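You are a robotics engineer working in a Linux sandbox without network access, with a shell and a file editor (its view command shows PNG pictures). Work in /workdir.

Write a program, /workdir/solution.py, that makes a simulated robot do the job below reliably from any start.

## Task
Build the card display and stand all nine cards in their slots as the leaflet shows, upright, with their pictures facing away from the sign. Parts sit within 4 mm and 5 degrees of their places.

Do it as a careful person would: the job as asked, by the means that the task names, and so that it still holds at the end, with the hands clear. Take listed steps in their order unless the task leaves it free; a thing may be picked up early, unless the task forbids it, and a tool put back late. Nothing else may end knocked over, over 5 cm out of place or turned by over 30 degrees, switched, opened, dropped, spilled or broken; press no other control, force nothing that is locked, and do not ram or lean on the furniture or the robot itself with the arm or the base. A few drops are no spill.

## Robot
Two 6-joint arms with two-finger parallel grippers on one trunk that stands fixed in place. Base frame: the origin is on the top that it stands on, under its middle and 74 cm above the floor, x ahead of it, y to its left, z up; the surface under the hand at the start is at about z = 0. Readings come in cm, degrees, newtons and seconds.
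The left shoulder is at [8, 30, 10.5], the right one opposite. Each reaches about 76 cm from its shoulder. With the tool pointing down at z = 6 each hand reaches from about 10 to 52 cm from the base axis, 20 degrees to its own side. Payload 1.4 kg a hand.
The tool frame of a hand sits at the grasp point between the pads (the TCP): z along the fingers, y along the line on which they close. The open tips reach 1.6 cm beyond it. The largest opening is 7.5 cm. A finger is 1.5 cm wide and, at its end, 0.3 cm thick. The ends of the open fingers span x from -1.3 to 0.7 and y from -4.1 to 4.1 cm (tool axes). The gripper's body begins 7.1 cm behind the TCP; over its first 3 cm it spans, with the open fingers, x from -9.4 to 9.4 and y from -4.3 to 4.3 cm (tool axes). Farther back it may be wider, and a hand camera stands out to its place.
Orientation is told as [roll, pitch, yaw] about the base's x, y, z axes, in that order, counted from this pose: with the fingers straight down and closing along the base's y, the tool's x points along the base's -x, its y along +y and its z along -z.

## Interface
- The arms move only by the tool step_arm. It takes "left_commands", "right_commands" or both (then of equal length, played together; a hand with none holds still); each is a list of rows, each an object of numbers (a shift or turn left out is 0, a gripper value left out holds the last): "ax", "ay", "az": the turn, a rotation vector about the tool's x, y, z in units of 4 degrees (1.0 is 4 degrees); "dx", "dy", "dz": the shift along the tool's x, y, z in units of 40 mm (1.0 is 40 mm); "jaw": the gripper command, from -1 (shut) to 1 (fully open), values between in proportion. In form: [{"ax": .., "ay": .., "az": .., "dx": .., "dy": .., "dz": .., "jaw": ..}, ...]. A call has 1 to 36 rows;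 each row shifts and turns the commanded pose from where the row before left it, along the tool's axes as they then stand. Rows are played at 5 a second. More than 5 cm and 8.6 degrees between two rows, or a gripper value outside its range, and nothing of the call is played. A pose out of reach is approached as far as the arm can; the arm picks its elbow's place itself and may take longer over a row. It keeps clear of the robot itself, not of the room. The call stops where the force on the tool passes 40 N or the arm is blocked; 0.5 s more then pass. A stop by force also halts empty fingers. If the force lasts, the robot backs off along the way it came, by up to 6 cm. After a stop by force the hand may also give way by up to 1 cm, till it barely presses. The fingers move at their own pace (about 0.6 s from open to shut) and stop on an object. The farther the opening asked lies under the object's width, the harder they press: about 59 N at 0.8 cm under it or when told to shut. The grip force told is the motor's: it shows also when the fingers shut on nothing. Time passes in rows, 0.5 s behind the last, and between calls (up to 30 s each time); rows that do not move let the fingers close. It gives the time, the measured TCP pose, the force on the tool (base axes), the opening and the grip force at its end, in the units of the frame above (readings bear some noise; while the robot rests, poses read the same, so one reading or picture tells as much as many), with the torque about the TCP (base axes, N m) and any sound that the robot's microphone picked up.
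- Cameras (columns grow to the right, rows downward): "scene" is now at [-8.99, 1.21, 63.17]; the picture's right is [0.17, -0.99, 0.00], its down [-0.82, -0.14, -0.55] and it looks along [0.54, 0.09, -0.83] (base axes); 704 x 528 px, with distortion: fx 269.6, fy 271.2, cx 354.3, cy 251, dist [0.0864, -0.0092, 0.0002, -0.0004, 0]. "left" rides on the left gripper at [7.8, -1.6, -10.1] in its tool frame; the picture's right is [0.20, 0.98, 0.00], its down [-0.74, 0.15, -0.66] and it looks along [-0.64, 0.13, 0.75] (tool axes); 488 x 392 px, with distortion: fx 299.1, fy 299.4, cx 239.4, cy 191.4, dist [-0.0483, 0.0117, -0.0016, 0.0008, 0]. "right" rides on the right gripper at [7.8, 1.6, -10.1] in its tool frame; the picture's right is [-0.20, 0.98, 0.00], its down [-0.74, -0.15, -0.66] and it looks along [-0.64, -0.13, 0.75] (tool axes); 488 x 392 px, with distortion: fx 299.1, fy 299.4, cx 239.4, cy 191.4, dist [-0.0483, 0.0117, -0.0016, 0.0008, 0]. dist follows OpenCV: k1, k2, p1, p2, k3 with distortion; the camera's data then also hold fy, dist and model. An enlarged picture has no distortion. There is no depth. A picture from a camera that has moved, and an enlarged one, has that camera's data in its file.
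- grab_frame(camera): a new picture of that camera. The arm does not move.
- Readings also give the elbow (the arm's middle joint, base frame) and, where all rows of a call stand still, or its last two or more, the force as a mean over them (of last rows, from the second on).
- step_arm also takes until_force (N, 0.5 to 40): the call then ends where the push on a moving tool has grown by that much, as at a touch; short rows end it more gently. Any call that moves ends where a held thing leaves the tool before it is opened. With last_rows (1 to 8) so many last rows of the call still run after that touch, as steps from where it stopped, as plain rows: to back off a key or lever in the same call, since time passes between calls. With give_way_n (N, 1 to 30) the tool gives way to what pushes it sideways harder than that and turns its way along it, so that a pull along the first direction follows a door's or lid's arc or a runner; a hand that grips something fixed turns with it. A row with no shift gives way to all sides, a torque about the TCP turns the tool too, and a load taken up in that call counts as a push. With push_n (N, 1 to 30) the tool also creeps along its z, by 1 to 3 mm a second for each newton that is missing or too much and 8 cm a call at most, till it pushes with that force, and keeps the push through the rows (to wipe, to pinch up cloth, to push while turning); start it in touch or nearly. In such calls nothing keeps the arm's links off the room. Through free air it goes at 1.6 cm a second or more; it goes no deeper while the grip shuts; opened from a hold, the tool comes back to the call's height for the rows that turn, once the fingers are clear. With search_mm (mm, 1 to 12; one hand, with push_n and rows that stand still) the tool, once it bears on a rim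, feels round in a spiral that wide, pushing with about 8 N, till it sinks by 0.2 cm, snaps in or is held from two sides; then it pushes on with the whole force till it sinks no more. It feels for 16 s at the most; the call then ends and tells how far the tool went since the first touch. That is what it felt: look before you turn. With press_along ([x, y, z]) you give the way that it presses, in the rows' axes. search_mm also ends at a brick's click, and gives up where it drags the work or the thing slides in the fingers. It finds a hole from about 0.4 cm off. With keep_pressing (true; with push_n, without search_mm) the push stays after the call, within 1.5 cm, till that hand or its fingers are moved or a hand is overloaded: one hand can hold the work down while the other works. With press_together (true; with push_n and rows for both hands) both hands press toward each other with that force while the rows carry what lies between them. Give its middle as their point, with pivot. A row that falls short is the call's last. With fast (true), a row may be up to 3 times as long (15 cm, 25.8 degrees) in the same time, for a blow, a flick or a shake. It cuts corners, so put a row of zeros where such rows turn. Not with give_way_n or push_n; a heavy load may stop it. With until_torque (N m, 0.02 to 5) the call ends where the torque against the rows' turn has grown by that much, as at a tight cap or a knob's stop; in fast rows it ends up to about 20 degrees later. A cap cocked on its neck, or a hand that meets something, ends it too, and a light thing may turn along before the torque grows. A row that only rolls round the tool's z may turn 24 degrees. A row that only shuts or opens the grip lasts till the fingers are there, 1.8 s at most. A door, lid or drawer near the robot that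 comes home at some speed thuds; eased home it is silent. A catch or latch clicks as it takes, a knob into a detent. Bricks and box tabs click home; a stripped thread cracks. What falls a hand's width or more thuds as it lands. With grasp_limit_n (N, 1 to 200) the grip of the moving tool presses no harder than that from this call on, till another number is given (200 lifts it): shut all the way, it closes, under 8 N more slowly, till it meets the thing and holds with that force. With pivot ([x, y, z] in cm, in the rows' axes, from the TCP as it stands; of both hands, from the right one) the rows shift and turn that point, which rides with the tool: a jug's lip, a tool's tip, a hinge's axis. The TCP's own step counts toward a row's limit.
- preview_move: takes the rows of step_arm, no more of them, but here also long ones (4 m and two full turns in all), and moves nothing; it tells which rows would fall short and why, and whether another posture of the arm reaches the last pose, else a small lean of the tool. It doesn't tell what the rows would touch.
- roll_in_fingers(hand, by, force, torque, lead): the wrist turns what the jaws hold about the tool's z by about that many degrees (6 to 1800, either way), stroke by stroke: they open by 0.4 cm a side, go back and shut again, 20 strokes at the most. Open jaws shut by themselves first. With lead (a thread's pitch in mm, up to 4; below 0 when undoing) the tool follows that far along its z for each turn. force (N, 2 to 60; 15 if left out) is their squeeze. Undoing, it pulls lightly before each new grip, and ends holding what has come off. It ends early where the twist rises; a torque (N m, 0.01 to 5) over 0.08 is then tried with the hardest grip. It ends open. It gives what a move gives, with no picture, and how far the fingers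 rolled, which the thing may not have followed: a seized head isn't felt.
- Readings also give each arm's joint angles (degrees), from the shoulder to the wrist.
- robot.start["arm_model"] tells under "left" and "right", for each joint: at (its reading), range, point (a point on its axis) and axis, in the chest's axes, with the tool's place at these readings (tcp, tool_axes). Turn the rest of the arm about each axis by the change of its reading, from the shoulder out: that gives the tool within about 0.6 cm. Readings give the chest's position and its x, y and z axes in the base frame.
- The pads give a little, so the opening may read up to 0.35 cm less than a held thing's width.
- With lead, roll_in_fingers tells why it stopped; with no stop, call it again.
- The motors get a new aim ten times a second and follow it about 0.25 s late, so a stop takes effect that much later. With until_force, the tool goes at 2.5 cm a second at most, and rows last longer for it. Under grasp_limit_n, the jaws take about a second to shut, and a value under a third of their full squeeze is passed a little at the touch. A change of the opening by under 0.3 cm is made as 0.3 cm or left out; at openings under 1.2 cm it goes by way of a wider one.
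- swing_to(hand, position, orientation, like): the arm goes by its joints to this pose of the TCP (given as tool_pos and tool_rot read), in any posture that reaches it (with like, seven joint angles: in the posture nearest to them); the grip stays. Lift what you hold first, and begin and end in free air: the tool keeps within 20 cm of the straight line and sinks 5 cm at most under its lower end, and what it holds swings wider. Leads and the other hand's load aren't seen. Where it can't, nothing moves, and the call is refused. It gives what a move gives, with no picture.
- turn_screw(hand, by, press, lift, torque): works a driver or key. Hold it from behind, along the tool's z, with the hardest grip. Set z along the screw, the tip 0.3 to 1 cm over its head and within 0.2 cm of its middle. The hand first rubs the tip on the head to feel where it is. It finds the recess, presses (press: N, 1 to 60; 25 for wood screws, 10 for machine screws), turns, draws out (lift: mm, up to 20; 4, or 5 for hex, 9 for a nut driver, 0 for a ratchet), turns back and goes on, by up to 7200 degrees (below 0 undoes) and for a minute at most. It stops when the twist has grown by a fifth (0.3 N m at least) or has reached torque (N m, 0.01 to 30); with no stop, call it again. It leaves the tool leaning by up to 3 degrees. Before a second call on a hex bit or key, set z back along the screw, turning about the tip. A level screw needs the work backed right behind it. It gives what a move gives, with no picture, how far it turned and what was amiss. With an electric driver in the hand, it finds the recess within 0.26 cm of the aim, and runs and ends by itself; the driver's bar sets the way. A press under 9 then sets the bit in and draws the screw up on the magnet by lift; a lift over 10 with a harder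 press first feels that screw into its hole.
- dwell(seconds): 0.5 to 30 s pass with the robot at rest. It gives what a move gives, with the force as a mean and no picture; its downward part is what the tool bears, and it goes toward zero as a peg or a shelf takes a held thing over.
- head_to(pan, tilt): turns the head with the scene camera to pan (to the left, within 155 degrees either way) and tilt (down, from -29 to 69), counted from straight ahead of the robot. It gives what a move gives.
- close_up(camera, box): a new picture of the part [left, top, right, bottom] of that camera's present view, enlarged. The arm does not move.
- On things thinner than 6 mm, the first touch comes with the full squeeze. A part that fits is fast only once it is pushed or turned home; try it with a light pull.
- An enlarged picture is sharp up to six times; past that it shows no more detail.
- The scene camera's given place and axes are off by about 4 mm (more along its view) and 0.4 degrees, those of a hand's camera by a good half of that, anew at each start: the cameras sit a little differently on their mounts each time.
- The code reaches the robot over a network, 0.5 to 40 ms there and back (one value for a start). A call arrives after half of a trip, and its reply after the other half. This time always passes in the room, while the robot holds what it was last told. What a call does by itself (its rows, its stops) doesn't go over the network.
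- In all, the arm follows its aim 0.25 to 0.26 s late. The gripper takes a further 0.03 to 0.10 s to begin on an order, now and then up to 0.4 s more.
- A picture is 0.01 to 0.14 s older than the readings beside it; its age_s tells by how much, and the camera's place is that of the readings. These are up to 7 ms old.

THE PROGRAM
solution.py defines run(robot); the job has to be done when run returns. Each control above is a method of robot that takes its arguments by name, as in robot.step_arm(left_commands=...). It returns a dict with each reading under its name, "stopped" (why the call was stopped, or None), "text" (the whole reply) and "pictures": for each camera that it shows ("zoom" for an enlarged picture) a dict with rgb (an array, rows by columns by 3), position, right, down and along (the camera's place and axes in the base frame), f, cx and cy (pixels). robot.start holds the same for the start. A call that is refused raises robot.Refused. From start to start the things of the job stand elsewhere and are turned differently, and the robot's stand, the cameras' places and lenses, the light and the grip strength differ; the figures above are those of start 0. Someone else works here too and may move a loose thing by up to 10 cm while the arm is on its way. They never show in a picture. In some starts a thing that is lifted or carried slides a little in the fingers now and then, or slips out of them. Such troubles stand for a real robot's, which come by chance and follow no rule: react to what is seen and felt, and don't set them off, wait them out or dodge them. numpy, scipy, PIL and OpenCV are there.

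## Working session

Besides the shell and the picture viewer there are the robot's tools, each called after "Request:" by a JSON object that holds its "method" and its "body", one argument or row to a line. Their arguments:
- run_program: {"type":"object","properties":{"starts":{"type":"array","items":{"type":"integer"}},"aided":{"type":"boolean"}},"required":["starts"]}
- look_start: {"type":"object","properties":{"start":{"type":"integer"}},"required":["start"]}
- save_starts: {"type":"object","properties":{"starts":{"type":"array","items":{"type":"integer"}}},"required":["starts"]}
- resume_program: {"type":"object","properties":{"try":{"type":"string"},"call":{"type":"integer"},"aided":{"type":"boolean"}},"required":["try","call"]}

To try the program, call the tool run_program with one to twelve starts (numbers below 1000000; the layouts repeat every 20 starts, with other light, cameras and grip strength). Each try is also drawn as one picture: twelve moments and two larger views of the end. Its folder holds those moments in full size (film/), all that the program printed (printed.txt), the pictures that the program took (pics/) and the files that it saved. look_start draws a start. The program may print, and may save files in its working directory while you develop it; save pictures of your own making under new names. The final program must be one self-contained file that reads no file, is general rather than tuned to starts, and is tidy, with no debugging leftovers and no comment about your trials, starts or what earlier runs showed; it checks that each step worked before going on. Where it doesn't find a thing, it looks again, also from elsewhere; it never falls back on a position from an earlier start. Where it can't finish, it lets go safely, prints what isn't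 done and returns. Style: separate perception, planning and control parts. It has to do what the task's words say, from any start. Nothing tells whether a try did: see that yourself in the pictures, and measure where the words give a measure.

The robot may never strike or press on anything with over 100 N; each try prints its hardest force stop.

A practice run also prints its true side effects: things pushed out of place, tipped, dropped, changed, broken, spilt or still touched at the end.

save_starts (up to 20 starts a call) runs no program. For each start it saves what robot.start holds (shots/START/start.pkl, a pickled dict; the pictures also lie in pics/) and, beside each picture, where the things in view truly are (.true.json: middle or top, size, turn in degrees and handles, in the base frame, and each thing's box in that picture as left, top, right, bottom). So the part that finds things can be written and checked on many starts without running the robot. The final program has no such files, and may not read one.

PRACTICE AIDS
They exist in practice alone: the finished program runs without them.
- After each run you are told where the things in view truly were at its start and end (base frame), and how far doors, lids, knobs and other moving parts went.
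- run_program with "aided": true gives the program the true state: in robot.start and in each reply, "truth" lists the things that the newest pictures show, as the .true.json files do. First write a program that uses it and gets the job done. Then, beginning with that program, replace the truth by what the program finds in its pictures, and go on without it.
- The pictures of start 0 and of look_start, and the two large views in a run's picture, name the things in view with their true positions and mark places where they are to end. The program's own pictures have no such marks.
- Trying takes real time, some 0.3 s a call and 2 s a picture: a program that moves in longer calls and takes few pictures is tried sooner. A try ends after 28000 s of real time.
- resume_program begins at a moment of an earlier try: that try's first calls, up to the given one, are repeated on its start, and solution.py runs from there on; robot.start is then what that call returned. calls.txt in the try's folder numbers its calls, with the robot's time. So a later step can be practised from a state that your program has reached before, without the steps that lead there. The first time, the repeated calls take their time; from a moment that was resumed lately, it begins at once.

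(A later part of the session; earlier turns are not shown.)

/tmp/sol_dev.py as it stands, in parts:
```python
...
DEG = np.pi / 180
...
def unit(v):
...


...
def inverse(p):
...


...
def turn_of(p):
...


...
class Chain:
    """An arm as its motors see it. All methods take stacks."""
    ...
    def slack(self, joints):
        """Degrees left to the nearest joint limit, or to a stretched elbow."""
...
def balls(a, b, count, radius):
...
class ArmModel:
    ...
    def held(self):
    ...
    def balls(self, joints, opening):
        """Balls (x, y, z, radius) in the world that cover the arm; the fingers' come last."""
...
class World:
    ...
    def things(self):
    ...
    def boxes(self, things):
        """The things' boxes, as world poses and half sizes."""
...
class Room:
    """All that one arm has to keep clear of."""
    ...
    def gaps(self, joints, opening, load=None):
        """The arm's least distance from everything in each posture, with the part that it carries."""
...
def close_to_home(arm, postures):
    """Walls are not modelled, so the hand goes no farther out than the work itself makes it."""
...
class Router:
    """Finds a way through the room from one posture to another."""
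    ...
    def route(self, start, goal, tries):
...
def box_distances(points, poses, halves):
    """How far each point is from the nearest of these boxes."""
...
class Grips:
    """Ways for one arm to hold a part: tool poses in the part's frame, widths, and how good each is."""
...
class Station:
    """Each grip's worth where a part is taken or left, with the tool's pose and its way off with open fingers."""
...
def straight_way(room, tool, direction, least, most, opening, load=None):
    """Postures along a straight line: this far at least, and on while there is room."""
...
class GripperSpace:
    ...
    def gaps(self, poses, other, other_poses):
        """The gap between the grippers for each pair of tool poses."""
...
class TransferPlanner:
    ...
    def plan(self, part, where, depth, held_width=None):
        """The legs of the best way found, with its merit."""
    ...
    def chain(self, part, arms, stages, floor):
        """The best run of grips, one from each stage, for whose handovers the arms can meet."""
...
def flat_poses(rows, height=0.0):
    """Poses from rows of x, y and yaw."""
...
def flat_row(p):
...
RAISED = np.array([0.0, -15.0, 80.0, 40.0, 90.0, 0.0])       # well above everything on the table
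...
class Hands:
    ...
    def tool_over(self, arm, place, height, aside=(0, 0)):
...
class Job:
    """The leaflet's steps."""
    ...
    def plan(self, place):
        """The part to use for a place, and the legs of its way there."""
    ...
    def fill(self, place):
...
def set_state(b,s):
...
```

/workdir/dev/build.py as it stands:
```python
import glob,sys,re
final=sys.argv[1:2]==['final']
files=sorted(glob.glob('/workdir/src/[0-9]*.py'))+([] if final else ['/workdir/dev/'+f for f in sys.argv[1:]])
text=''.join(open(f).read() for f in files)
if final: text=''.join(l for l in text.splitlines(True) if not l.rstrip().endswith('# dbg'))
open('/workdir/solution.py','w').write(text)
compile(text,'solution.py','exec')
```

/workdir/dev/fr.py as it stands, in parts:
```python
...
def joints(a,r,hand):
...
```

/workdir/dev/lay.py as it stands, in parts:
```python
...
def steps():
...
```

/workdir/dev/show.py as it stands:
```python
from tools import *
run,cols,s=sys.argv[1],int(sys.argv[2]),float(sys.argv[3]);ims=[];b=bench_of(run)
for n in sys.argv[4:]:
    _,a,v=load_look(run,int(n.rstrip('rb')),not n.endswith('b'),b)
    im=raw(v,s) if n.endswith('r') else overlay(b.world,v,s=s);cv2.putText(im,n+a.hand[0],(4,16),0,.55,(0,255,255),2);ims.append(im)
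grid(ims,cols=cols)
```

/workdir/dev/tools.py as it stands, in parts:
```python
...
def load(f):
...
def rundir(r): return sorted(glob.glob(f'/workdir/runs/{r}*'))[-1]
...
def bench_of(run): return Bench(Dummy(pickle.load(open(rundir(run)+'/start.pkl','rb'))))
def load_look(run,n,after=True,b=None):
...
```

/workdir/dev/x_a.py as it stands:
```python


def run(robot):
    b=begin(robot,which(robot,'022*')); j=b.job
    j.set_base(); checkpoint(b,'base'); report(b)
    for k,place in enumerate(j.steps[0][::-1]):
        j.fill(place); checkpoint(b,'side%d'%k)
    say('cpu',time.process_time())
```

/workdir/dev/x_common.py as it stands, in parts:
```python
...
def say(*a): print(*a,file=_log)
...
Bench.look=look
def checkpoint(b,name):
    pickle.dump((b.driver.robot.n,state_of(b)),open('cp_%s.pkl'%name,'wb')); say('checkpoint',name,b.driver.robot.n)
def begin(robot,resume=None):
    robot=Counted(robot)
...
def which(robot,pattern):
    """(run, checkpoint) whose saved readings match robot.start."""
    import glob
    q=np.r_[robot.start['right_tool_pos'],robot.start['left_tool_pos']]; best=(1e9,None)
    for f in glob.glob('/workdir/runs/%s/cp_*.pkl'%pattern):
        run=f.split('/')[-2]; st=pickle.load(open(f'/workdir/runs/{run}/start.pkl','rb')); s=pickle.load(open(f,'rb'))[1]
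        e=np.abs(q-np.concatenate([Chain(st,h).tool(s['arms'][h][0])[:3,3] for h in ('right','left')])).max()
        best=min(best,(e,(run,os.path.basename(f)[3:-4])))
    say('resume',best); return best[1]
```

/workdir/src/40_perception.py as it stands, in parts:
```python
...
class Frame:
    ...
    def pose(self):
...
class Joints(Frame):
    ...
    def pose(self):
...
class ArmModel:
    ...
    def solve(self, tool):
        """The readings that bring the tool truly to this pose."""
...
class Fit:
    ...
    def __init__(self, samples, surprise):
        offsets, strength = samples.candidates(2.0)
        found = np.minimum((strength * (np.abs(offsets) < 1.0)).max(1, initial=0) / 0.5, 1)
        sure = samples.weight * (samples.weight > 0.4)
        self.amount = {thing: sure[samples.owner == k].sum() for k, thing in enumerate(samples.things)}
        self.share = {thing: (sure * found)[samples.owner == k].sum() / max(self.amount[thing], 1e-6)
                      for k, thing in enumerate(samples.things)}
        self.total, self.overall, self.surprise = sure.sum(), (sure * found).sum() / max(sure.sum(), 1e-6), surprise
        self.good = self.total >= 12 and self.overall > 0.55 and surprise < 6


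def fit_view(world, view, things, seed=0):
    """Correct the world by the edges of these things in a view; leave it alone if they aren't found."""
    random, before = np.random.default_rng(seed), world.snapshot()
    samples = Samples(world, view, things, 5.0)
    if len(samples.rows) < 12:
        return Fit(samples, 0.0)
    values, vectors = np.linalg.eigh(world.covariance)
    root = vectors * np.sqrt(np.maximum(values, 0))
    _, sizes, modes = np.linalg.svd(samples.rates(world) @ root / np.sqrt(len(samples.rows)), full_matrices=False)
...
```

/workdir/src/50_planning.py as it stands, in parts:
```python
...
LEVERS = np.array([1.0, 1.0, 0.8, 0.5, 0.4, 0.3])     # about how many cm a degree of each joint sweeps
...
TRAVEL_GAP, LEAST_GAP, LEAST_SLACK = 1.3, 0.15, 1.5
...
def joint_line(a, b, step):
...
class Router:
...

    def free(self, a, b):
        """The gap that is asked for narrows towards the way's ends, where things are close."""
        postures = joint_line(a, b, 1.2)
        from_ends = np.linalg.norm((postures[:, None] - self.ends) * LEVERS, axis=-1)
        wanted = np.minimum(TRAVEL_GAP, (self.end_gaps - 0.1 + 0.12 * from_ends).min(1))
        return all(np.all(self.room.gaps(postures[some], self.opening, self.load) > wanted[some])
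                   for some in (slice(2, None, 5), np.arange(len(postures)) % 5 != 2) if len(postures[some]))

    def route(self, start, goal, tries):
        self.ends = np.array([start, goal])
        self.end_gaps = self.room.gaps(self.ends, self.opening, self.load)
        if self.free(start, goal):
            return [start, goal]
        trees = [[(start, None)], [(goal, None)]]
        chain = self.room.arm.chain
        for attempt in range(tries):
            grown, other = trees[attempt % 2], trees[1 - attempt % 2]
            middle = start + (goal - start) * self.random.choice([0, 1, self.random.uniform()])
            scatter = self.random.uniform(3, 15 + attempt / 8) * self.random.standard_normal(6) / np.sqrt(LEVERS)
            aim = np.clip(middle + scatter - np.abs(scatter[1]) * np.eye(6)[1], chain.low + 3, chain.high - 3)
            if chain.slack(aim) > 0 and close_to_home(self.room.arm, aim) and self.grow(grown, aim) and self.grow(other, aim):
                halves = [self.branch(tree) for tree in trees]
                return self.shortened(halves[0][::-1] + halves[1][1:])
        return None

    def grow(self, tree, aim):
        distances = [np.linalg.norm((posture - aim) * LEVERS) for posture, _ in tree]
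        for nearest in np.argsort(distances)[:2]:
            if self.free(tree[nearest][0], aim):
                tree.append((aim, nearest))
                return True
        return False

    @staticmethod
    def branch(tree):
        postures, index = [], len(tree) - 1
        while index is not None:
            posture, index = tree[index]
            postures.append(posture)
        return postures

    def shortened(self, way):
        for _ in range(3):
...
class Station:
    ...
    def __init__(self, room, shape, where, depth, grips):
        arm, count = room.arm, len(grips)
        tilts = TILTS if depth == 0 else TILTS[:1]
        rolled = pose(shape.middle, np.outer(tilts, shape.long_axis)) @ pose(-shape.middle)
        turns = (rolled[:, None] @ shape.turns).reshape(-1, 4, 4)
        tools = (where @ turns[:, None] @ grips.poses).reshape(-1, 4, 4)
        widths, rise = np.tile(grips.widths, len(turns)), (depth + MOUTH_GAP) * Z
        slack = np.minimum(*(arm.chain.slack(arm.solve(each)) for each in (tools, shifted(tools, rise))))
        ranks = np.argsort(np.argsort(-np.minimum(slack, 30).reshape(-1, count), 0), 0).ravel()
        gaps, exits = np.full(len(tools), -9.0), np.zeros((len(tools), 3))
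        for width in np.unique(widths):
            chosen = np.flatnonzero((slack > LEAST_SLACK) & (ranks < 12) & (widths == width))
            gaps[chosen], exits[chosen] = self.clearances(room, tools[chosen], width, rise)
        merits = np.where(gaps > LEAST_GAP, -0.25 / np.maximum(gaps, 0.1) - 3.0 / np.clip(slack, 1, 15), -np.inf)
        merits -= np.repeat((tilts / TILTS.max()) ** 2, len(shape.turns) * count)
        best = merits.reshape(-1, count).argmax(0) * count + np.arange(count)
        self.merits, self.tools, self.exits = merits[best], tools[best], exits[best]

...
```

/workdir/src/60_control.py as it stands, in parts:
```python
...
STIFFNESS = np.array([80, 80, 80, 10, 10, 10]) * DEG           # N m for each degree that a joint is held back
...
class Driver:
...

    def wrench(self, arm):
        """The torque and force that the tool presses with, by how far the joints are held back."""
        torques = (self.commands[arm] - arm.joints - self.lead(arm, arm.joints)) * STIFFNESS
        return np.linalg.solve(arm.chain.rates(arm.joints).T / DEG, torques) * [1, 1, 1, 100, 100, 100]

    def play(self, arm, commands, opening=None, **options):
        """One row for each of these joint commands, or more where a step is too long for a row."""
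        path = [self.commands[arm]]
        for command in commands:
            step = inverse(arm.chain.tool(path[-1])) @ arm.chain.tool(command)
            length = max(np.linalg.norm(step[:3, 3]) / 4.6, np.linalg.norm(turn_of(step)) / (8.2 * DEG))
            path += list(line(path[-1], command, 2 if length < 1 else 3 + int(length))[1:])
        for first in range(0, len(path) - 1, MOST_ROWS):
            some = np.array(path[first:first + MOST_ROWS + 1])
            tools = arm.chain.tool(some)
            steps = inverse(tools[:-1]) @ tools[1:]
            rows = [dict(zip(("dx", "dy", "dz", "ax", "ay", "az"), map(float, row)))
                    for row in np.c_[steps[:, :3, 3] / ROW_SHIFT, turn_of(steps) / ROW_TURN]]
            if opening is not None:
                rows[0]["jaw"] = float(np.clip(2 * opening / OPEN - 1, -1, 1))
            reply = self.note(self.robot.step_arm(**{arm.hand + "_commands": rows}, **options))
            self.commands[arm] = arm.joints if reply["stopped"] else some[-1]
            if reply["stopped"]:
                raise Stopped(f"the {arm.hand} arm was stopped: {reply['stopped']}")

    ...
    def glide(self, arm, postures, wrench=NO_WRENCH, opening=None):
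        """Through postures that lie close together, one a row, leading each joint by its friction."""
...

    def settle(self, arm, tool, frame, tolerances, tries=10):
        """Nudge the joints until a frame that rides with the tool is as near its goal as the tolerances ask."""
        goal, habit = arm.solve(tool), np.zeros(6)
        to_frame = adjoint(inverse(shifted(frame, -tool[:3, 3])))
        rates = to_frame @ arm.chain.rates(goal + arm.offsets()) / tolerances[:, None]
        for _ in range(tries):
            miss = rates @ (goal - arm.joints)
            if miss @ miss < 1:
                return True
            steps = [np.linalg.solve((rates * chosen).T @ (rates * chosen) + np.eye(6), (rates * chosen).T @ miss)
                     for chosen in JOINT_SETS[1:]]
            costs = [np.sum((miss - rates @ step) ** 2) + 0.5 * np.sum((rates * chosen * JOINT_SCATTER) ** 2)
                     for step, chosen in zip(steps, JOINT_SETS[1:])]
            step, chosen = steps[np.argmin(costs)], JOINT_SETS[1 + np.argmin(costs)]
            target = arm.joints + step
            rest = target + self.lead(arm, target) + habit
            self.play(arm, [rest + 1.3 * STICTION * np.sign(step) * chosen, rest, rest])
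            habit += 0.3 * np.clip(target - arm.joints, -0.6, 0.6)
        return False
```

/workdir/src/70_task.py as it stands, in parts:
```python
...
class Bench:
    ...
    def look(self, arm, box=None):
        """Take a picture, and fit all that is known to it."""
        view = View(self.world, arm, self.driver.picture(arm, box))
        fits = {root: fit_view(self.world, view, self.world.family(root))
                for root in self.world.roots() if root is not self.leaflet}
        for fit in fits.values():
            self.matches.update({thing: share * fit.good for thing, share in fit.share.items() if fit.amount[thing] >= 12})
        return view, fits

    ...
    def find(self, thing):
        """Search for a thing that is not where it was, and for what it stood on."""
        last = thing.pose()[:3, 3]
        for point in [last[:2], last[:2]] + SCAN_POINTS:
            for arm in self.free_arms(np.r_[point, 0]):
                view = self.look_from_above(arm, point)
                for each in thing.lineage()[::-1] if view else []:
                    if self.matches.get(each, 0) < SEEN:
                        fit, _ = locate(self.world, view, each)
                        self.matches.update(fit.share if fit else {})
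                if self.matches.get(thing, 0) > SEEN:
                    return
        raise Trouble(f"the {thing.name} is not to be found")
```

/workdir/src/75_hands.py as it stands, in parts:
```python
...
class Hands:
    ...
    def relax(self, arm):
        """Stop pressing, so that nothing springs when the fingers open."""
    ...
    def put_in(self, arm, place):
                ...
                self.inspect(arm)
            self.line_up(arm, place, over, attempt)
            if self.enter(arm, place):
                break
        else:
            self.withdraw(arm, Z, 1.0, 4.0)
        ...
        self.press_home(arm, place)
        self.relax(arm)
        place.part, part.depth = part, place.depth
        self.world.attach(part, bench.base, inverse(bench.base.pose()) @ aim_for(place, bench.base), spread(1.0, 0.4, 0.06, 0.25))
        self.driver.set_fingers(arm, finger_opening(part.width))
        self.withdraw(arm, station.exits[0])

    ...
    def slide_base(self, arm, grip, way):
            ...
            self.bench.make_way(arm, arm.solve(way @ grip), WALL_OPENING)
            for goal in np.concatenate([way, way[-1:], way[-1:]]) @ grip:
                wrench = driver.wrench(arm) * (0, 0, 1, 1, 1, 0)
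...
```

View /workdir/view/a.png

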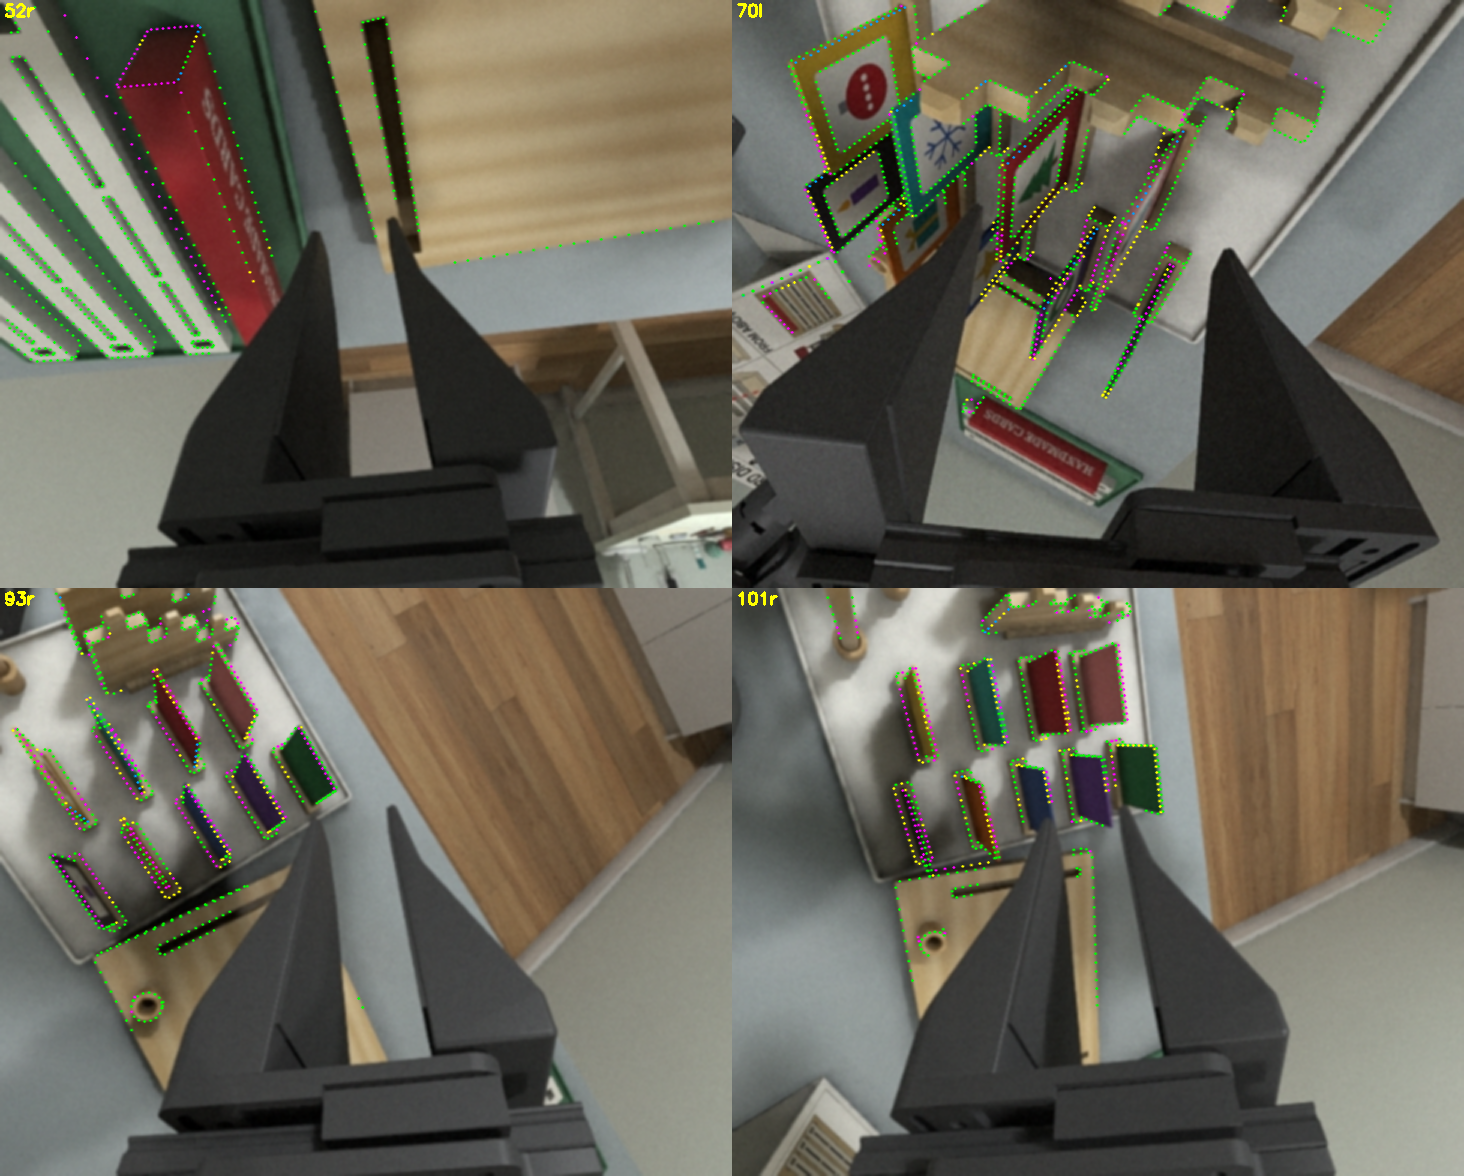

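```bash
cd /workdir; python3 - <<'E'
p='/workdir/src/60_control.py'; s=open(p).read()
a=s.index('    def wrench(self, arm):'); b=s.index('    def play(self')
s=s[:a]+s[b:]
s=s.replace('''    def settle(self''','''    def drag(self, arm, tools, middle):
        """Pull something over the table through these tool poses, pressing ever harder while its middle lags."""
        wrench = np.array([0, 0, 0, 0, 0, 1.0])
        for goal in tools:
            for _ in range(5):
                self.glide(arm, [arm.solve(goal)], wrench)
                tool, rates = arm.tool.pose(), arm.chain.rates(arm.joints)[2:5]
                lag = np.r_[turn_of(goal @ inverse(tool))[2], (goal - tool)[:2, 3]]
                wrench[2:5] += 0.7 * np.linalg.solve(rates / STIFFNESS @ rates.T * (1, 0.01, 0.01) / DEG, lag)
                wrench[2:5] /= max(1.0, abs(wrench[2]) / 1.8, np.linalg.norm(wrench[3:5]) / 16)
                off = np.linalg.norm(((goal - tool) @ middle)[:2, 3]) + 12 * abs(lag[0])
                say('   drag',flat_row(tool@middle)/[1,1,DEG],flat_row(goal@middle)/[1,1,DEG],wrench[2:5],'z %.2f'%(tool-goal)[2,3],arm.opening)  # dbg
                if off < 1.0:
                    break
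            if off > 3.0 or arm.opening < 0.5:
                return

    def settle(self''')
open(p,'w').write(s)
p='/workdir/src/75_hands.py'; s=open(p).read()
a=s.index('            for goal in np.concatenate([way, way[-1:]'); b=s.index('            self.relax(arm)\n            self.relax(arm)')
s=s[:a]+'''            driver.drag(arm, np.concatenate([way, way[-1:]]) @ grip, inverse(grip))
'''+s[b:].replace('''            self.relax(arm)
            self.relax(arm)
''','''            self.relax(arm)
            self.relax(arm)
            base.local = flat_poses(flat_row(arm.tool.pose() @ inverse(grip)))
''')
open(p,'w').write(s)
p='/workdir/src/70_task.py'; s=open(p).read()
s=s.replace('''        for fit in fits.values():
            self.matches.update({thing: share * fit.good for thing, share in fit.share.items() if fit.amount[thing] >= 12})
''','''        for fit in fits.values():
            self.matches.update(fit.matches)
''').replace("self.matches.update(fit.share if fit else {})","self.matches.update(fit.matches if fit else {})")
open(p,'w').write(s)
p='/workdir/src/40_perception.py'; s=open(p).read()
a=s.index('        self.amount = {thing'); b=s.index('def fit_view')
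s=s[:a]+'''        self.total, self.overall = sure.sum(), (sure * found).sum() / max(sure.sum(), 1e-6)
        self.good = self.total >= 12 and self.overall > 0.55 and surprise < 6
        self.matches = {}
        for number, thing in enumerate(samples.things):
            weights = sure * ((samples.owner == number) | (thing.parent not in samples.things))
            if weights.sum() >= 12:
                self.matches[thing] = self.good * (weights @ found) / weights.sum()


'''+s[b:]
open(p,'w').write(s)
E
cd dev; python3 build.py x_common.py x_a.py
```

```text
(no output)
```

Request:
{"method": "resume_program", "body": {
  "try": "022_start2",
  "call": 50
}}

```text
start 2: the program crashed; ended at 231 s after 63 calls; force stops 0; side effects: none; picture: runs/026_start2/film.png
truly, at the start (base frame, cm): display base middle [42.0, -10.4, 2.5], turned 139.0 degrees; stepped side middle [22.6, 22.3, 6.2], turned 135.0 degrees; sign post middle [10.3, 9.4, 10.5], turned 135.0 degrees; stepped side middle [19.7, 25.1, 6.2], turned 135.0 degrees; sign post middle [10.5, 15.6, 10.5], turned 135.0 degrees; display sign middle [61.3, -21.2, 2.8], turned -140.0 degrees; card shelf middle [73.7, -35.9, 1.3], turned -140.0 degrees; red tree card middle [24.7, 15.1, 5.0], turned 135.0 degrees; blue star card middle [29.1, 7.0, 5.0], turned 135.0 degrees; yellow bauble card middle [17.1, 7.5, 5.0], turned 135.0 degrees; card shelf middle [69.4, -30.8, 1.3], turned -140.0 degrees; green heart card middle [36.7, 14.6, 5.0], turned 135.0 degrees; pink snowman card middle [28.6, 18.9, 5.0], turned 135.0 degrees; purple wreath card middle [32.9, 10.8, 5.0], turned 135.0 degrees; card shelf middle [65.2, -25.8, 1.3], turned -140.0 degrees; orange gift card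 middle [25.2, 3.2, 5.0], turned 135.0 degrees
truly, at the end (base frame, cm): display base middle [40.3, -16.6, 2.5], turned 53.0 degrees; stepped side middle [22.4, 22.5, 6.2], turned 135.0 degrees; sign post middle [10.2, 9.6, 10.5], turned 135.0 degrees; stepped side middle [19.5, 25.4, 6.2], turned 135.0 degrees; sign post middle [10.4, 15.8, 10.5], turned 135.0 degrees; display sign middle [61.4, -21.4, 2.8], turned -140.0 degrees; card shelf middle [73.8, -36.0, 1.3], turned -140.0 degrees; red tree card middle [24.6, 15.4, 5.0], turned 135.0 degrees; blue star card middle [29.0, 7.3, 5.0], turned 135.0 degrees; yellow bauble card middle [17.0, 7.7, 5.0], turned 135.0 degrees; card shelf middle [69.5, -31.0, 1.3], turned -140.0 degrees; green heart card middle [36.6, 15.0, 5.0], turned 135.0 degrees; pink snowman card middle [28.4, 19.3, 5.0], turned 135.0 degrees; purple wreath card middle [32.8, 11.2, 5.0], turned 135.0 degrees; card shelf middle [65.2, -26.0, 1.3], turned -140.0 degrees; orange gift card middle [25.2, 3.5, 5.0], turned 135.0 degrees
Traceback (most recent call last):
  File "solution.py", line 2342, in run
    j.fill(place); checkpoint(b,'side%d'%k)
    ~~~~~~^^^^^^^
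  File "solution.py", line 2253, in fill
    self.hands.take(part, legs[0])
    ~~~~~~~~~~~~~~~^^^^^^^^^^^^^^^
  File "solution.py", line 2073, in take
    self.grasp(part, leg, station.tools[0], station.exits[0])
    ~~~~~~~~~~^^^^^^^^^^^^^^^^^^^^^^^^^^^^^^^^^^^^^^^^^^^^^^^
  File "solution.py", line 2046, in grasp
    tool = self.approach(arm, part, inverse(part.pose()) @ tool, way_out, finger_opening(leg.width), GRIP_LEEWAY)
  File "solution.py", line 2009, in approach
    bench.go(arm, way[-1], opening)
    ~~~~~~~~^^^^^^^^^^^^^^^^^^^^^^^
  File "solution.py", line 1844, in go
    raise Trouble(f"the {arm.hand} arm finds no way")
<run_path>.Trouble: the right arm finds no way
```

```bash
cd /workdir; cat $(ls -d runs/* | tail -1)/log.txt
```

```text
resume (np.float64(0.00999999999999801), ('022_start2', 'cal'))
base at [ 41.91  -9.65 139.47] to [ 40.91 -16.3   51.71] 140.31070001293628
  [52] look right z1.0 base 84/1.00 green tray 445/0.89
    doubt 0.66
  approach right base way 20 moved [-0.    0.01  0.  ] match 1.0
  wall [-0.19 -0.04 -0.21]
  closed 1.5 of 1.52
   drag [ 41.93  -9.74 139.49] [ 41.91  -9.65 139.47] [-0.01 -0.03  0.11] z 0.11 1.5
   drag [ 42.03  -9.75 139.  ] [ 42.26  -9.47 136.88] [-0.25 -0.11  0.34] z 0.18 1.5
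   drag [ 42.2   -9.56 136.92] [ 42.58  -9.29 134.17] [-0.56 -0.19  0.51] z 0.17 1.5
   drag [ 42.34  -9.43 135.73] [ 42.58  -9.29 134.17] [-0.74 -0.21  0.57] z 0.13 1.5
   drag [ 42.62  -9.17 131.72] [ 42.86  -9.13 131.34] [-0.78 -0.05  0.59] z 0.15 1.5
   drag [ 42.87  -9.02 128.37] [ 43.1   -8.97 128.41] [-0.78  0.17  0.64] z 0.15 1.5
   drag [ 43.22  -8.91 125.38] [ 43.3   -8.82 125.42] [-0.78  0.25  0.74] z 0.19 1.5
   drag [ 43.4   -8.77 122.9 ] [ 43.46  -8.69 122.36] [-0.85  0.2   0.82] z 0.16 1.5
   drag [ 43.74  -8.59 119.18] [ 43.59  -8.57 119.25] [-0.84  0.09  0.84] z 0.18 1.5
   drag [ 43.9   -8.47 116.08] [ 43.69  -8.46 116.13] [-0.84 -0.1   0.83] z 0.16 1.5
   drag [ 44.02  -8.32 112.6 ] [ 43.76  -8.38 112.98] [-0.79 -0.25  0.73] z 0.14 1.5
   drag [ 44.1   -8.26 109.83] [ 43.79  -8.3  109.84] [-0.79 -0.53  0.67] z 0.13 1.5
   drag [ 44.16  -8.22 106.15] [ 43.8   -8.25 106.71] [-0.72 -0.72  0.6 ] z 0.10 1.5
   drag [ 44.08  -8.14 103.4 ] [ 43.78  -8.21 103.61] [-0.7  -0.92  0.5 ] z 0.13 1.5
   drag [ 44.    -8.14 100.48] [ 43.73  -8.2  100.55] [-0.69 -1.13  0.42] z 0.11 1.5
   drag [43.86 -8.2  97.12] [43.66 -8.2  97.53] [-0.65 -1.2   0.38] z 0.10 1.5
   drag [43.75 -8.23 94.07] [43.57 -8.23 94.57] [-0.59 -1.21  0.32] z 0.08 1.5
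   drag [43.56 -8.18 91.35] [43.46 -8.27 91.68] [-0.55 -1.2   0.13] z 0.10 1.5
   drag [43.49 -8.19 88.85] [43.34 -8.34 88.86] [-0.54 -1.3  -0.09] z 0.07 1.5
   drag [43.47 -8.52 85.9 ] [43.19 -8.44 86.12] [-0.53 -1.52  0.05] z 0.05 1.5
   drag [43.3  -8.61 83.11] [43.03 -8.55 83.47] [-0.49 -1.66  0.09] z 0.04 1.5
   drag [43.04 -8.58 80.61] [42.86 -8.69 80.92] [-0.45 -1.71 -0.13] z 0.05 1.5
   drag [42.95 -8.84 78.26] [42.68 -8.85 78.47] [-0.43 -1.89 -0.16] z 0.05 1.5
   drag [42.7  -8.95 76.11] [42.5  -9.04 76.12] [-0.43 -2.06 -0.27] z 0.03 1.5
   drag [42.49 -9.2  73.64] [42.31 -9.25 73.88] [-0.4  -2.14 -0.38] z 0.04 1.5
   drag [42.35 -9.46 71.74] [42.11 -9.49 71.75] [-0.41 -2.35 -0.37] z 0.00 1.5
   drag [42.13 -9.75 69.45] [41.92 -9.74 69.73] [-0.38 -2.46 -0.42] z -0.00 1.5
   drag [41.89 -9.96 67.65] [ 41.73 -10.03  67.82] [-0.36 -2.55 -0.55] z 0.01 1.5
   drag [ 41.65 -10.24  65.95] [ 41.54 -10.33  66.03] [-0.35 -2.61 -0.71] z 0.01 1.5
   drag [ 41.41 -10.59  64.35] [ 41.37 -10.66  64.35] [-0.35 -2.64 -0.81] z 0.01 1.5
   drag [ 41.24 -10.91  62.76] [ 41.2  -11.02  62.78] [-0.34 -2.65 -0.98] z 0.00 1.5
   drag [ 41.07 -11.32  61.34] [ 41.05 -11.4   61.32] [-0.34 -2.66 -1.09] z 0.01 1.5
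   drag [ 40.82 -11.64  60.1 ] [ 40.91 -11.79  59.97] [-0.35 -2.59 -1.33] z 0.01 1.5
   drag [ 40.68 -11.99  58.92] [ 40.79 -12.22  58.72] [-0.36 -2.51 -1.65] z 0.02 1.5
   drag [ 40.49 -12.41  57.8 ] [ 40.7  -12.66  57.57] [-0.38 -2.33 -2.04] z -0.00 1.5
   drag [ 40.39 -12.91  56.82] [ 40.63 -13.12  56.51] [-0.4  -2.16 -2.32] z -0.01 1.5
   drag [ 40.36 -13.41  55.55] [ 40.58 -13.61  55.54] [-0.38 -1.9  -2.71] z -0.01 1.5
   drag [ 40.25 -13.86  55.12] [ 40.57 -14.11  54.64] [-0.42 -1.69 -3.  ] z -0.01 1.5
   drag [ 40.26 -14.36  54.18] [ 40.6  -14.63  53.82] [-0.44 -1.43 -3.38] z -0.01 1.5
   drag [ 40.24 -14.88  53.66] [ 40.66 -15.17  53.07] [-0.49 -1.15 -3.73] z 0.00 1.5
   drag [ 40.33 -15.59  52.71] [ 40.76 -15.73  52.37] [-0.52 -0.83 -3.89] z 0.01 1.5
   drag [ 40.37 -16.14  52.3 ] [ 40.91 -16.3   51.71] [-0.57 -0.47 -4.  ] z 0.00 1.5
   drag [ 40.39 -16.18  52.2 ] [ 40.91 -16.3   51.71] [-0.61 -0.11 -4.08] z -0.01 1.5
  [107] look right z1.0 base 213/0.91 green tray 101/0.99
  [109] look left z1.0 base 52/0.94 white tray 592/0.86
  [111] look right z1.0 base 50/1.00 green tray 447/0.87
base at [ 40.24 -15.95  53.05] to [ 40.82 -16.23  51.66] 0.09807055154782661
checkpoint base 111
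[('base', array([ 40.24, -15.95]), np.float64(53.0)), ('white tray', array([24.39, 16.05]), np.float64(135.7)), ('green tray', array([ 69.4 , -30.19]), np.float64(-139.6)), ('leaflet', array([ 41.22, -39.16]), np.float64(145.1))]
left [ 0.13  0.06  0.48  0.23  2.46 -0.14] [-0.1   0.22 -0.21] [-0.11 -0.59 -0.  ] [-0.35 -0.17 -0.02] [0.04 0.03 0.04]
right [ 0.53  0.27  0.03  0.81  0.9  -1.62] [ 0.36  0.76 -0.38] [ 0.1  -0.52  0.  ] [ 0.11  0.   -0.14] [0.04 0.02 0.03]
plan right side 0.7 -1.53 [('right', array([0. , 5.5, 8.3]))]
```

```bash
cd /workdir/dev; cat >> tools.py <<'E'
def load_cp(run,name):
    b=bench_of(run); b.job=Job(b); set_state(b,pickle.load(open(rundir(run)+'/cp_%s.pkl'%name,'rb'))[1]); return b
E
cat > t17.py <<'E'
from tools import *
b=load_cp('026','base'); j=b.job; place=j.steps[0][1]
part,legs=j.plan(place); leg=legs[0]; arm=leg.arm
st=Station(Room(b.world,arm,[part],other_arm=False),part.shape,part.pose(),part.depth,Grips(leg.grip[None],np.array([leg.width]),np.zeros(1)))
way=straight_way(Room(b.world,arm,other_arm=False),st.tools[0],st.exits[0],4,9,2.9)
print(st.exits,st.tools[0],way[[0,-1]],Room(b.world,arm,other_arm=False).gaps(way,2.9),Room(b.world,arm).gaps(way,2.9),close_to_home(arm,way))
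print(arm.joints,b.left.joints,arm.opening,Room(b.world,arm).gaps(arm.joints[None],2.9))
b.left.joints=RAISED+[30,0,0,0,0,0]
print(Room(b.world,arm).gaps(way,2.9))
t=time.time(); print(Router(Room(b.world,arm),2.9,None,b.random).route(arm.joints,way[-1],700),time.time()-t)
E
python3 t17.py; tail -4 ../runs/026_start2/calls.txt
```

```text
plan right side 0.7 -1.53 [('right', array([0. , 5.5, 8.3]))]
[[-0.13 -0.14  0.98]] [[-0.57 -0.72  0.41 18.27]
 [-0.58  0.7   0.42 19.25]
 [-0.59 -0.   -0.81  8.82]
 [ 0.    0.    0.    1.  ]] [[ 79.46  31.37  75.56  41.4  107.97  30.69]
 [ 79.95  29.99  69.19  49.29 108.22  31.14]] [0.25 0.29 0.34 0.39 0.44 0.49 0.53 0.46 0.37] [-0.79 -0.51 -0.23 -0.09 -0.    0.07  0.17  0.3   0.37] [ True  True  True  True  True  True  True  True  True]
[  9.75 -11.82 107.19  49.65 101.65  18.05] [  4.5   -8.77 113.16  73.42  58.57  53.96] 2.1 [7.68]
[0.25 0.29 0.34 0.39 0.44 0.49 0.53 0.46 0.37]
None 2.1275405883789062
110 223.3 s step_arm
111 223.4 s grab_frame
112 230.2 s step_arm
113 230.9 s swing_to
```

```bash
cd /workdir/dev; cat >> tools.py <<'E'
def binding(w,arm,q,opening,ignore=()):
    c,r=arm.balls(q[None],opening); c=c[0]; out=[]
    for t in w.things():
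        if t in ignore or t.parent is arm.tool: continue
        d=box_distances(c,*w.boxes([t]))-r; out.append((round(d.min(),2),t.name,int(d.argmin())))
    R=Room(w,arm); d=np.linalg.norm(c[6:,None]-R.rounds[:,:3],axis=-1)-r[6:,None]-R.rounds[:,3]; out.append((round(d.min(),2),'round',np.unravel_index(d.argmin(),d.shape)))
    return sorted(out,key=lambda o:o[0])[:4]
E
cat >> t17.py <<'E'
for q in way[[0,4,-1]]: print(binding(b.world,arm,q,2.9))
print([len(l) for l in arm.links])
E
python3 t17.py | tail -4
```

```text
[(np.float64(0.25), 'post', 45), (np.float64(0.89), 'side', 68), (np.float64(1.0), 'side', 47), (np.float64(1.1), 'post', 30)]
[(np.float64(0.44), 'post', 45), (np.float64(0.73), 'post', 30), (np.float64(1.0), 'side', 53), (np.float64(1.28), 'side', 62)]
[(np.float64(0.37), 'post', 30), (np.float64(0.45), 'post', 42), (np.float64(1.08), 'side', 49), (np.float64(1.74), 'side', 49)]
[6, 8, 4, 28]
```

```bash
cd /workdir; python3 - <<'E'
p='/workdir/src/50_planning.py'; s=open(p).read()
a=s.index('    def route(self, start, goal, tries):'); b=s.index('        trees = [[(start, None)]')
s=s[:a]+'''    def route(self, start, goal, tries):
        self.set_ends(start, goal)
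        if self.free(start, goal):
            return [start, goal]
        out, back = self.escape(start), self.escape(goal)
        way = self.connect(out[-1], back[-1], tries)
        return way and out[:-1] + way + back[-2::-1]

    def set_ends(self, start, goal):
        self.ends = np.array([start, goal])
        self.end_gaps = self.room.gaps(self.ends, self.opening, self.load)

    def escape(self, posture):
        """Short steps out of a tight place, each to where there is the most room."""
        way, chain = [posture], self.room.arm.chain
        for _ in range(6):
            gap = self.room.gaps(way[-1][None], self.opening, self.load)[0]
            if gap > TRAVEL_GAP:
                break
            steps = unit(self.random.standard_normal((150, 6))) / LEVERS * self.random.uniform(1, 4, (150, 1))
            steps = steps[chain.slack(way[-1] + steps) > min(chain.slack(way[-1]), 2.0)]
            for share in (0.5, 0.25, 0.75):
                steps = steps[self.room.gaps(way[-1] + share * steps, self.opening, self.load) > gap - 0.05]
            gaps = self.room.gaps(way[-1] + steps, self.opening, self.load)
            if gaps.max(initial=gap) > gap + 0.03:
                way.append(way[-1] + steps[gaps.argmax()])
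        return way

    def connect(self, start, goal, tries):
        self.set_ends(start, goal)
        if self.free(start, goal):
            return [start, goal]
'''+s[b:]
s=s.replace('-0.25 / np.maximum(gaps, 0.1)','-0.4 / np.maximum(gaps, 0.1)')
open(p,'w').write(s)
E
cd dev; python3 t17.py | tail -22
```

```text
plan right side 0.7 -2.17 [('right', array([0. , 5.5, 8.3]))]
[[-0.13 -0.14  0.98]] [[-0.57 -0.72  0.41 18.27]
 [-0.58  0.7   0.42 19.25]
 [-0.59 -0.   -0.81  8.82]
 [ 0.    0.    0.    1.  ]] [[ 79.46  31.37  75.56  41.4  107.97  30.69]
 [ 79.95  29.99  69.19  49.29 108.22  31.14]] [0.25 0.29 0.34 0.39 0.44 0.49 0.53 0.46 0.37] [-0.79 -0.51 -0.23 -0.09 -0.    0.07  0.17  0.3   0.37] [ True  True  True  True  True  True  True  True  True]
[  9.75 -11.82 107.19  49.65 101.65  18.05] [  4.5   -8.77 113.16  73.42  58.57  53.96] 2.1 [7.68]
[0.25 0.29 0.34 0.39 0.44 0.49 0.53 0.46 0.37]
[array([  9.75, -11.82, 107.19,  49.65, 101.65,  18.05]), array([75.14, -7.5 , 86.71, 35.83, 99.93, 76.73]), array([ 80.28,  29.5 ,  65.55,  48.46, 109.98,  34.88]), array([ 79.95,  29.99,  69.19,  49.29, 108.22,  31.14])] 0.1559734344482422
[(np.float64(0.25), 'post', 45), (np.float64(0.89), 'side', 68), (np.float64(1.0), 'side', 47), (np.float64(1.1), 'post', 30)]
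[(np.float64(0.44), 'post', 45), (np.float64(0.73), 'post', 30), (np.float64(1.0), 'side', 53), (np.float64(1.28), 'side', 62)]
[(np.float64(0.37), 'post', 30), (np.float64(0.45), 'post', 42), (np.float64(1.08), 'side', 49), (np.float64(1.74), 'side', 49)]
[6, 8, 4, 28]
```

```bash
cd /workdir/dev; cat > x_a.py <<'E'


def run(robot):
    b=begin(robot,which(robot,'0[2-9][0-9]*')); j=b.job
    for k,place in enumerate(j.steps[0][::-1]+j.steps[1]):
        if place.part: continue
        j.fill(place); checkpoint(b,place.name.replace(' ','_'))
    say('cpu',time.process_time())
E
python3 - <<'E'
p='x_common.py'; s=open(p).read()
s=s.replace("""    for f in glob.glob('/workdir/runs/%s/cp_*.pkl'%pattern):
        run=f.split('/')[-2]; st=pickle.load(open(f'/workdir/runs/{run}/start.pkl','rb')); s=pickle.load(open(f,'rb'))[1]
        e=np.abs(q-np.concatenate([Chain(st,h).tool(s['arms'][h][0])[:3,3] for h in ('right','left')])).max()
""","""    chain={h:Chain(robot.start,h) for h in ('right','left')} if 'arm_model' in robot.start else None
    for f in glob.glob('/workdir/runs/%s/cp_*.pkl'%pattern):
        run=f.split('/')[-2]; s=pickle.load(open(f,'rb'))[1]
        chain=chain or {h:Chain(pickle.load(open(f'/workdir/runs/{run}/start.pkl','rb')),h) for h in ('right','left')}
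        e=np.abs(q-np.concatenate([chain[h].tool(s['arms'][h][0])[:3,3] for h in ('right','left')])).max()
""")
s=s.replace("""def checkpoint(b,name):
""","""def checkpoint(b,name):
    b.driver.play(b.right,[b.driver.commands[b.right]])
""")
open(p,'w').write(s)
E
python3 build.py x_common.py x_a.py
```

```text
(no output)
```

Request:
{"method": "resume_program", "body": {
  "try": "026_start2",
  "call": 110
}}

```text
start 2: the program crashed; ended at 250 s after 13 calls; force stops 0; side effects: display side0 is still touched; picture: runs/027_start2/film.png
truly, at the start (base frame, cm): display base middle [42.0, -10.4, 2.5], turned 139.0 degrees; stepped side middle [22.6, 22.3, 6.2], turned 135.0 degrees; sign post middle [10.3, 9.4, 10.5], turned 135.0 degrees; stepped side middle [19.7, 25.1, 6.2], turned 135.0 degrees; sign post middle [10.5, 15.6, 10.5], turned 135.0 degrees; display sign middle [61.3, -21.2, 2.8], turned -140.0 degrees; card shelf middle [73.7, -35.9, 1.3], turned -140.0 degrees; red tree card middle [24.7, 15.1, 5.0], turned 135.0 degrees; blue star card middle [29.1, 7.0, 5.0], turned 135.0 degrees; yellow bauble card middle [17.1, 7.5, 5.0], turned 135.0 degrees; card shelf middle [69.4, -30.8, 1.3], turned -140.0 degrees; green heart card middle [36.7, 14.6, 5.0], turned 135.0 degrees; pink snowman card middle [28.6, 18.9, 5.0], turned 135.0 degrees; purple wreath card middle [32.9, 10.8, 5.0], turned 135.0 degrees; card shelf middle [65.2, -25.8, 1.3], turned -140.0 degrees; orange gift card middle [25.2, 3.2, 5.0], turned 135.0 degrees
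truly, at the end (base frame, cm): display base middle [40.3, -16.6, 2.5], turned 53.0 degrees; stepped side middle [22.4, 22.5, 12.3], turned 135.0 degrees; sign post middle [10.2, 9.6, 10.5], turned 135.0 degrees; stepped side middle [19.5, 25.4, 6.2], turned 135.0 degrees; sign post middle [10.4, 15.8, 10.5], turned 135.0 degrees; display sign middle [61.4, -21.4, 2.8], turned -140.0 degrees; card shelf middle [73.8, -36.0, 1.3], turned -140.0 degrees; red tree card middle [24.6, 15.4, 5.0], turned 135.0 degrees; blue star card middle [29.0, 7.3, 5.0], turned 135.0 degrees; yellow bauble card middle [17.0, 7.7, 5.0], turned 135.0 degrees; card shelf middle [69.5, -31.0, 1.3], turned -140.0 degrees; green heart card middle [36.6, 15.0, 5.0], turned 135.0 degrees; pink snowman card middle [28.4, 19.3, 5.0], turned 135.0 degrees; purple wreath card middle [32.8, 11.2, 5.0], turned 135.0 degrees; card shelf middle [65.2, -26.0, 1.3], turned -140.0 degrees; orange gift card middle [25.2, 3.5, 5.0], turned 135.0 degrees
Traceback (most recent call last):
  File "solution.py", line 2372, in run
    j.fill(place); checkpoint(b,place.name.replace(' ','_'))
    ~~~~~~^^^^^^^
  File "solution.py", line 2283, in fill
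    self.hands.put_in(legs[-1].arm, place)
    ~~~~~~~~~~~~~~~~~^^^^^^^^^^^^^^^^^^^^^
  File "solution.py", line 2131, in put_in
    bench.go(arm, way[-1])
    ~~~~~~~~^^^^^^^^^^^^^^
  File "solution.py", line 1871, in go
    raise Trouble(f"the {arm.hand} arm finds no way")
<run_path>.Trouble: the right arm finds no way
```

```bash
cd /workdir; cat $(ls -d runs/* | tail -1)/log.txt
```

```text
resume (np.float64(0.016070273958970205), ('026_start2', 'base'))
plan right side 0.7 -2.17 [('right', array([0. , 5.5, 8.3]))]
  [116] look right z1.0 white tray 466/0.74
    doubt 0.38
  approach right side way 9 moved [ 0.04 -0.   -0.03] match 0.6468582525191938
  closed 0.83 of 0.9
  [124] look right z1.0 white tray 370/0.77 side 56/0.85
  in hand side 0.8514766299298832 [0.14 0.05 0.27] [-0.15 -2.2  -0.34]
```

```bash
cd /workdir/dev; cat > t18.py <<'E'
from tools import *
b=bench_of('027'); b.job=j=Job(b); load_look('027',124,True,b); arm=b.right; part=arm.held(); place=j.steps[0][1]; h=j.hands
way=straight_way(Room(b.world,arm,other_arm=False),h.tool_over(arm,place,1.95),Z,0,3,part.width,arm.load())
R=Router(Room(b.world,arm),arm.opening,arm.load(),b.random)
G=lambda q:R.room.gaps(np.array(q),arm.opening,arm.load())
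print(way[[0,-1]],G(way)); print(arm.joints,binding(b.world,arm,arm.joints,.9))
for q in (arm.joints,way[-1]): e=R.escape(q); print(np.array(e),G(e))
t=time.time(); print(R.route(arm.joints,way[-1],700),time.time()-t)
E
python3 t18.py; python3 show.py 027 2 1.5 116 124
```

```text
[[ 39.71  37.51  58.37  74.93 121.96  77.09]
 [ 39.68  39.63  47.87  83.3  121.95  77.07]] [0.3  0.73 1.16 1.59 2.01 2.4  2.4  2.44]
[ 79.27  31.85  61.01  55.22 108.33  30.97] [(np.float64(0.28), 'post', 45), (np.float64(1.21), 'post', 30), (np.float64(3.3), 'side', 48), (np.float64(3.87), 'round', (np.int64(10), np.int64(65)))]
[[ 79.27  31.85  61.01  55.22 108.33  30.97]
 [ 79.14  30.61  59.21  52.55 112.01  38.05]] [0.28 1.87]
[[ 39.68  39.63  47.87  83.3  121.95  77.07]] [2.44]
None 2.08566951751709
```

View /workdir/view/a.png

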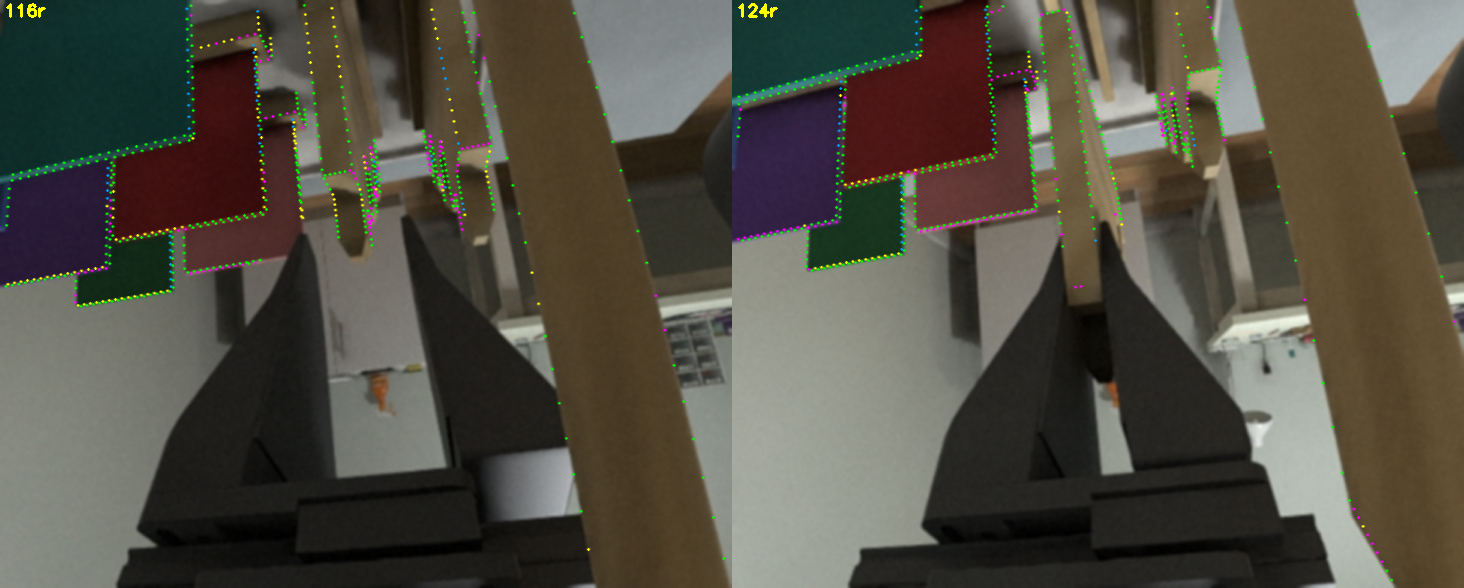

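```bash
cd /workdir; python3 - <<'E'
p='/workdir/src/50_planning.py'; s=open(p).read()
a=s.index('    def free(self, a, b):'); b=s.index('    def route(self, start')
s=s[:a]+'''    def reach(self, a, b):
        """The last free posture on the line from a to b. The gap asked for narrows towards the way's ends."""
        postures = joint_line(a, b, 1.2)
        from_ends = np.linalg.norm((postures[:, None] - self.ends) * LEVERS, axis=-1)
        wanted = np.minimum(TRAVEL_GAP, (self.end_gaps - 0.1 + 0.12 * from_ends).min(1))
        for first in range(1, len(postures), 12):
            some = slice(first, first + 12)
            fine = self.room.gaps(postures[some], self.opening, self.load) > wanted[some]
            if not fine.all():
                return postures[max(first + fine.argmin() - 2, 0)]
        return b

    def free(self, a, b):
        return self.reach(a, b) is b

'''+s[b:]
a=s.index('        trees = [[(start, None)]'); b=s.index('    @staticmethod\n    def branch')
s=s[:a]+'''        trees, arm = [[(start, None)], [(goal, None)]], self.room.arm
        for attempt in range(tries):
            grown, other = trees[attempt % 2], trees[1 - attempt % 2]
            middle = grown[self.random.integers(len(grown))][0] if attempt % 4 < 2 else (start + goal) / 2
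            scatter = self.random.uniform(5, 20 + attempt / 15) * self.random.standard_normal(6) / np.sqrt(LEVERS)
            aim = np.clip(middle + scatter - np.abs(scatter[1]) * np.eye(6)[1], arm.chain.low + 3, arm.chain.high - 3)
            if arm.chain.slack(aim) > 0 and close_to_home(arm, aim):
                reached = self.grow(grown, aim)
                if reached is not None and self.grow(other, reached) is reached:
                    halves = [self.branch(tree) for tree in trees]
                    return self.shortened(halves[0][::-1] + halves[1][1:])
        return None

    def grow(self, tree, aim):
        nearest = np.linalg.norm((np.array([posture for posture, _ in tree]) - aim) * LEVERS, axis=1).argmin()
        reached = self.reach(tree[nearest][0], aim)
        if reached is not aim and np.linalg.norm((reached - tree[nearest][0]) * LEVERS) < 2:
            return None
        tree.append((reached, nearest))
        return reached

'''+s[b:]
open(p,'w').write(s)
E
cd dev; cat >> t18.py <<'E'
for k in range(5): t=time.time(); w=R.route(arm.joints,way[-1],700); print(len(w or []),time.time()-t)
E
python3 t18.py | tail -7
```

```text
[[ 39.68  39.63  47.87  83.3  121.95  77.07]] [2.44]
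[array([ 79.27,  31.85,  61.01,  55.22, 108.33,  30.97]), array([ 80.34,  32.58,  60.95,  53.5 , 110.32,  33.68]), array([ 78.68,  28.27,  57.83,  59.24, 108.59,  39.27]), array([ 79.74,  18.97,  62.33,  75.61, 131.7 ,  56.35]), array([ 59.32,   9.93,  57.74,  76.47, 124.82,  49.19]), array([ 37.98,  18.98,  42.  ,  82.9 , 121.74,  68.25]), array([ 39.68,  39.63,  47.87,  83.3 , 121.95,  77.07])] 0.44436001777648926
7 0.7097353935241699
7 0.416212797164917
7 0.3319094181060791
5 0.3237173557281494
5 0.349470853805542
```

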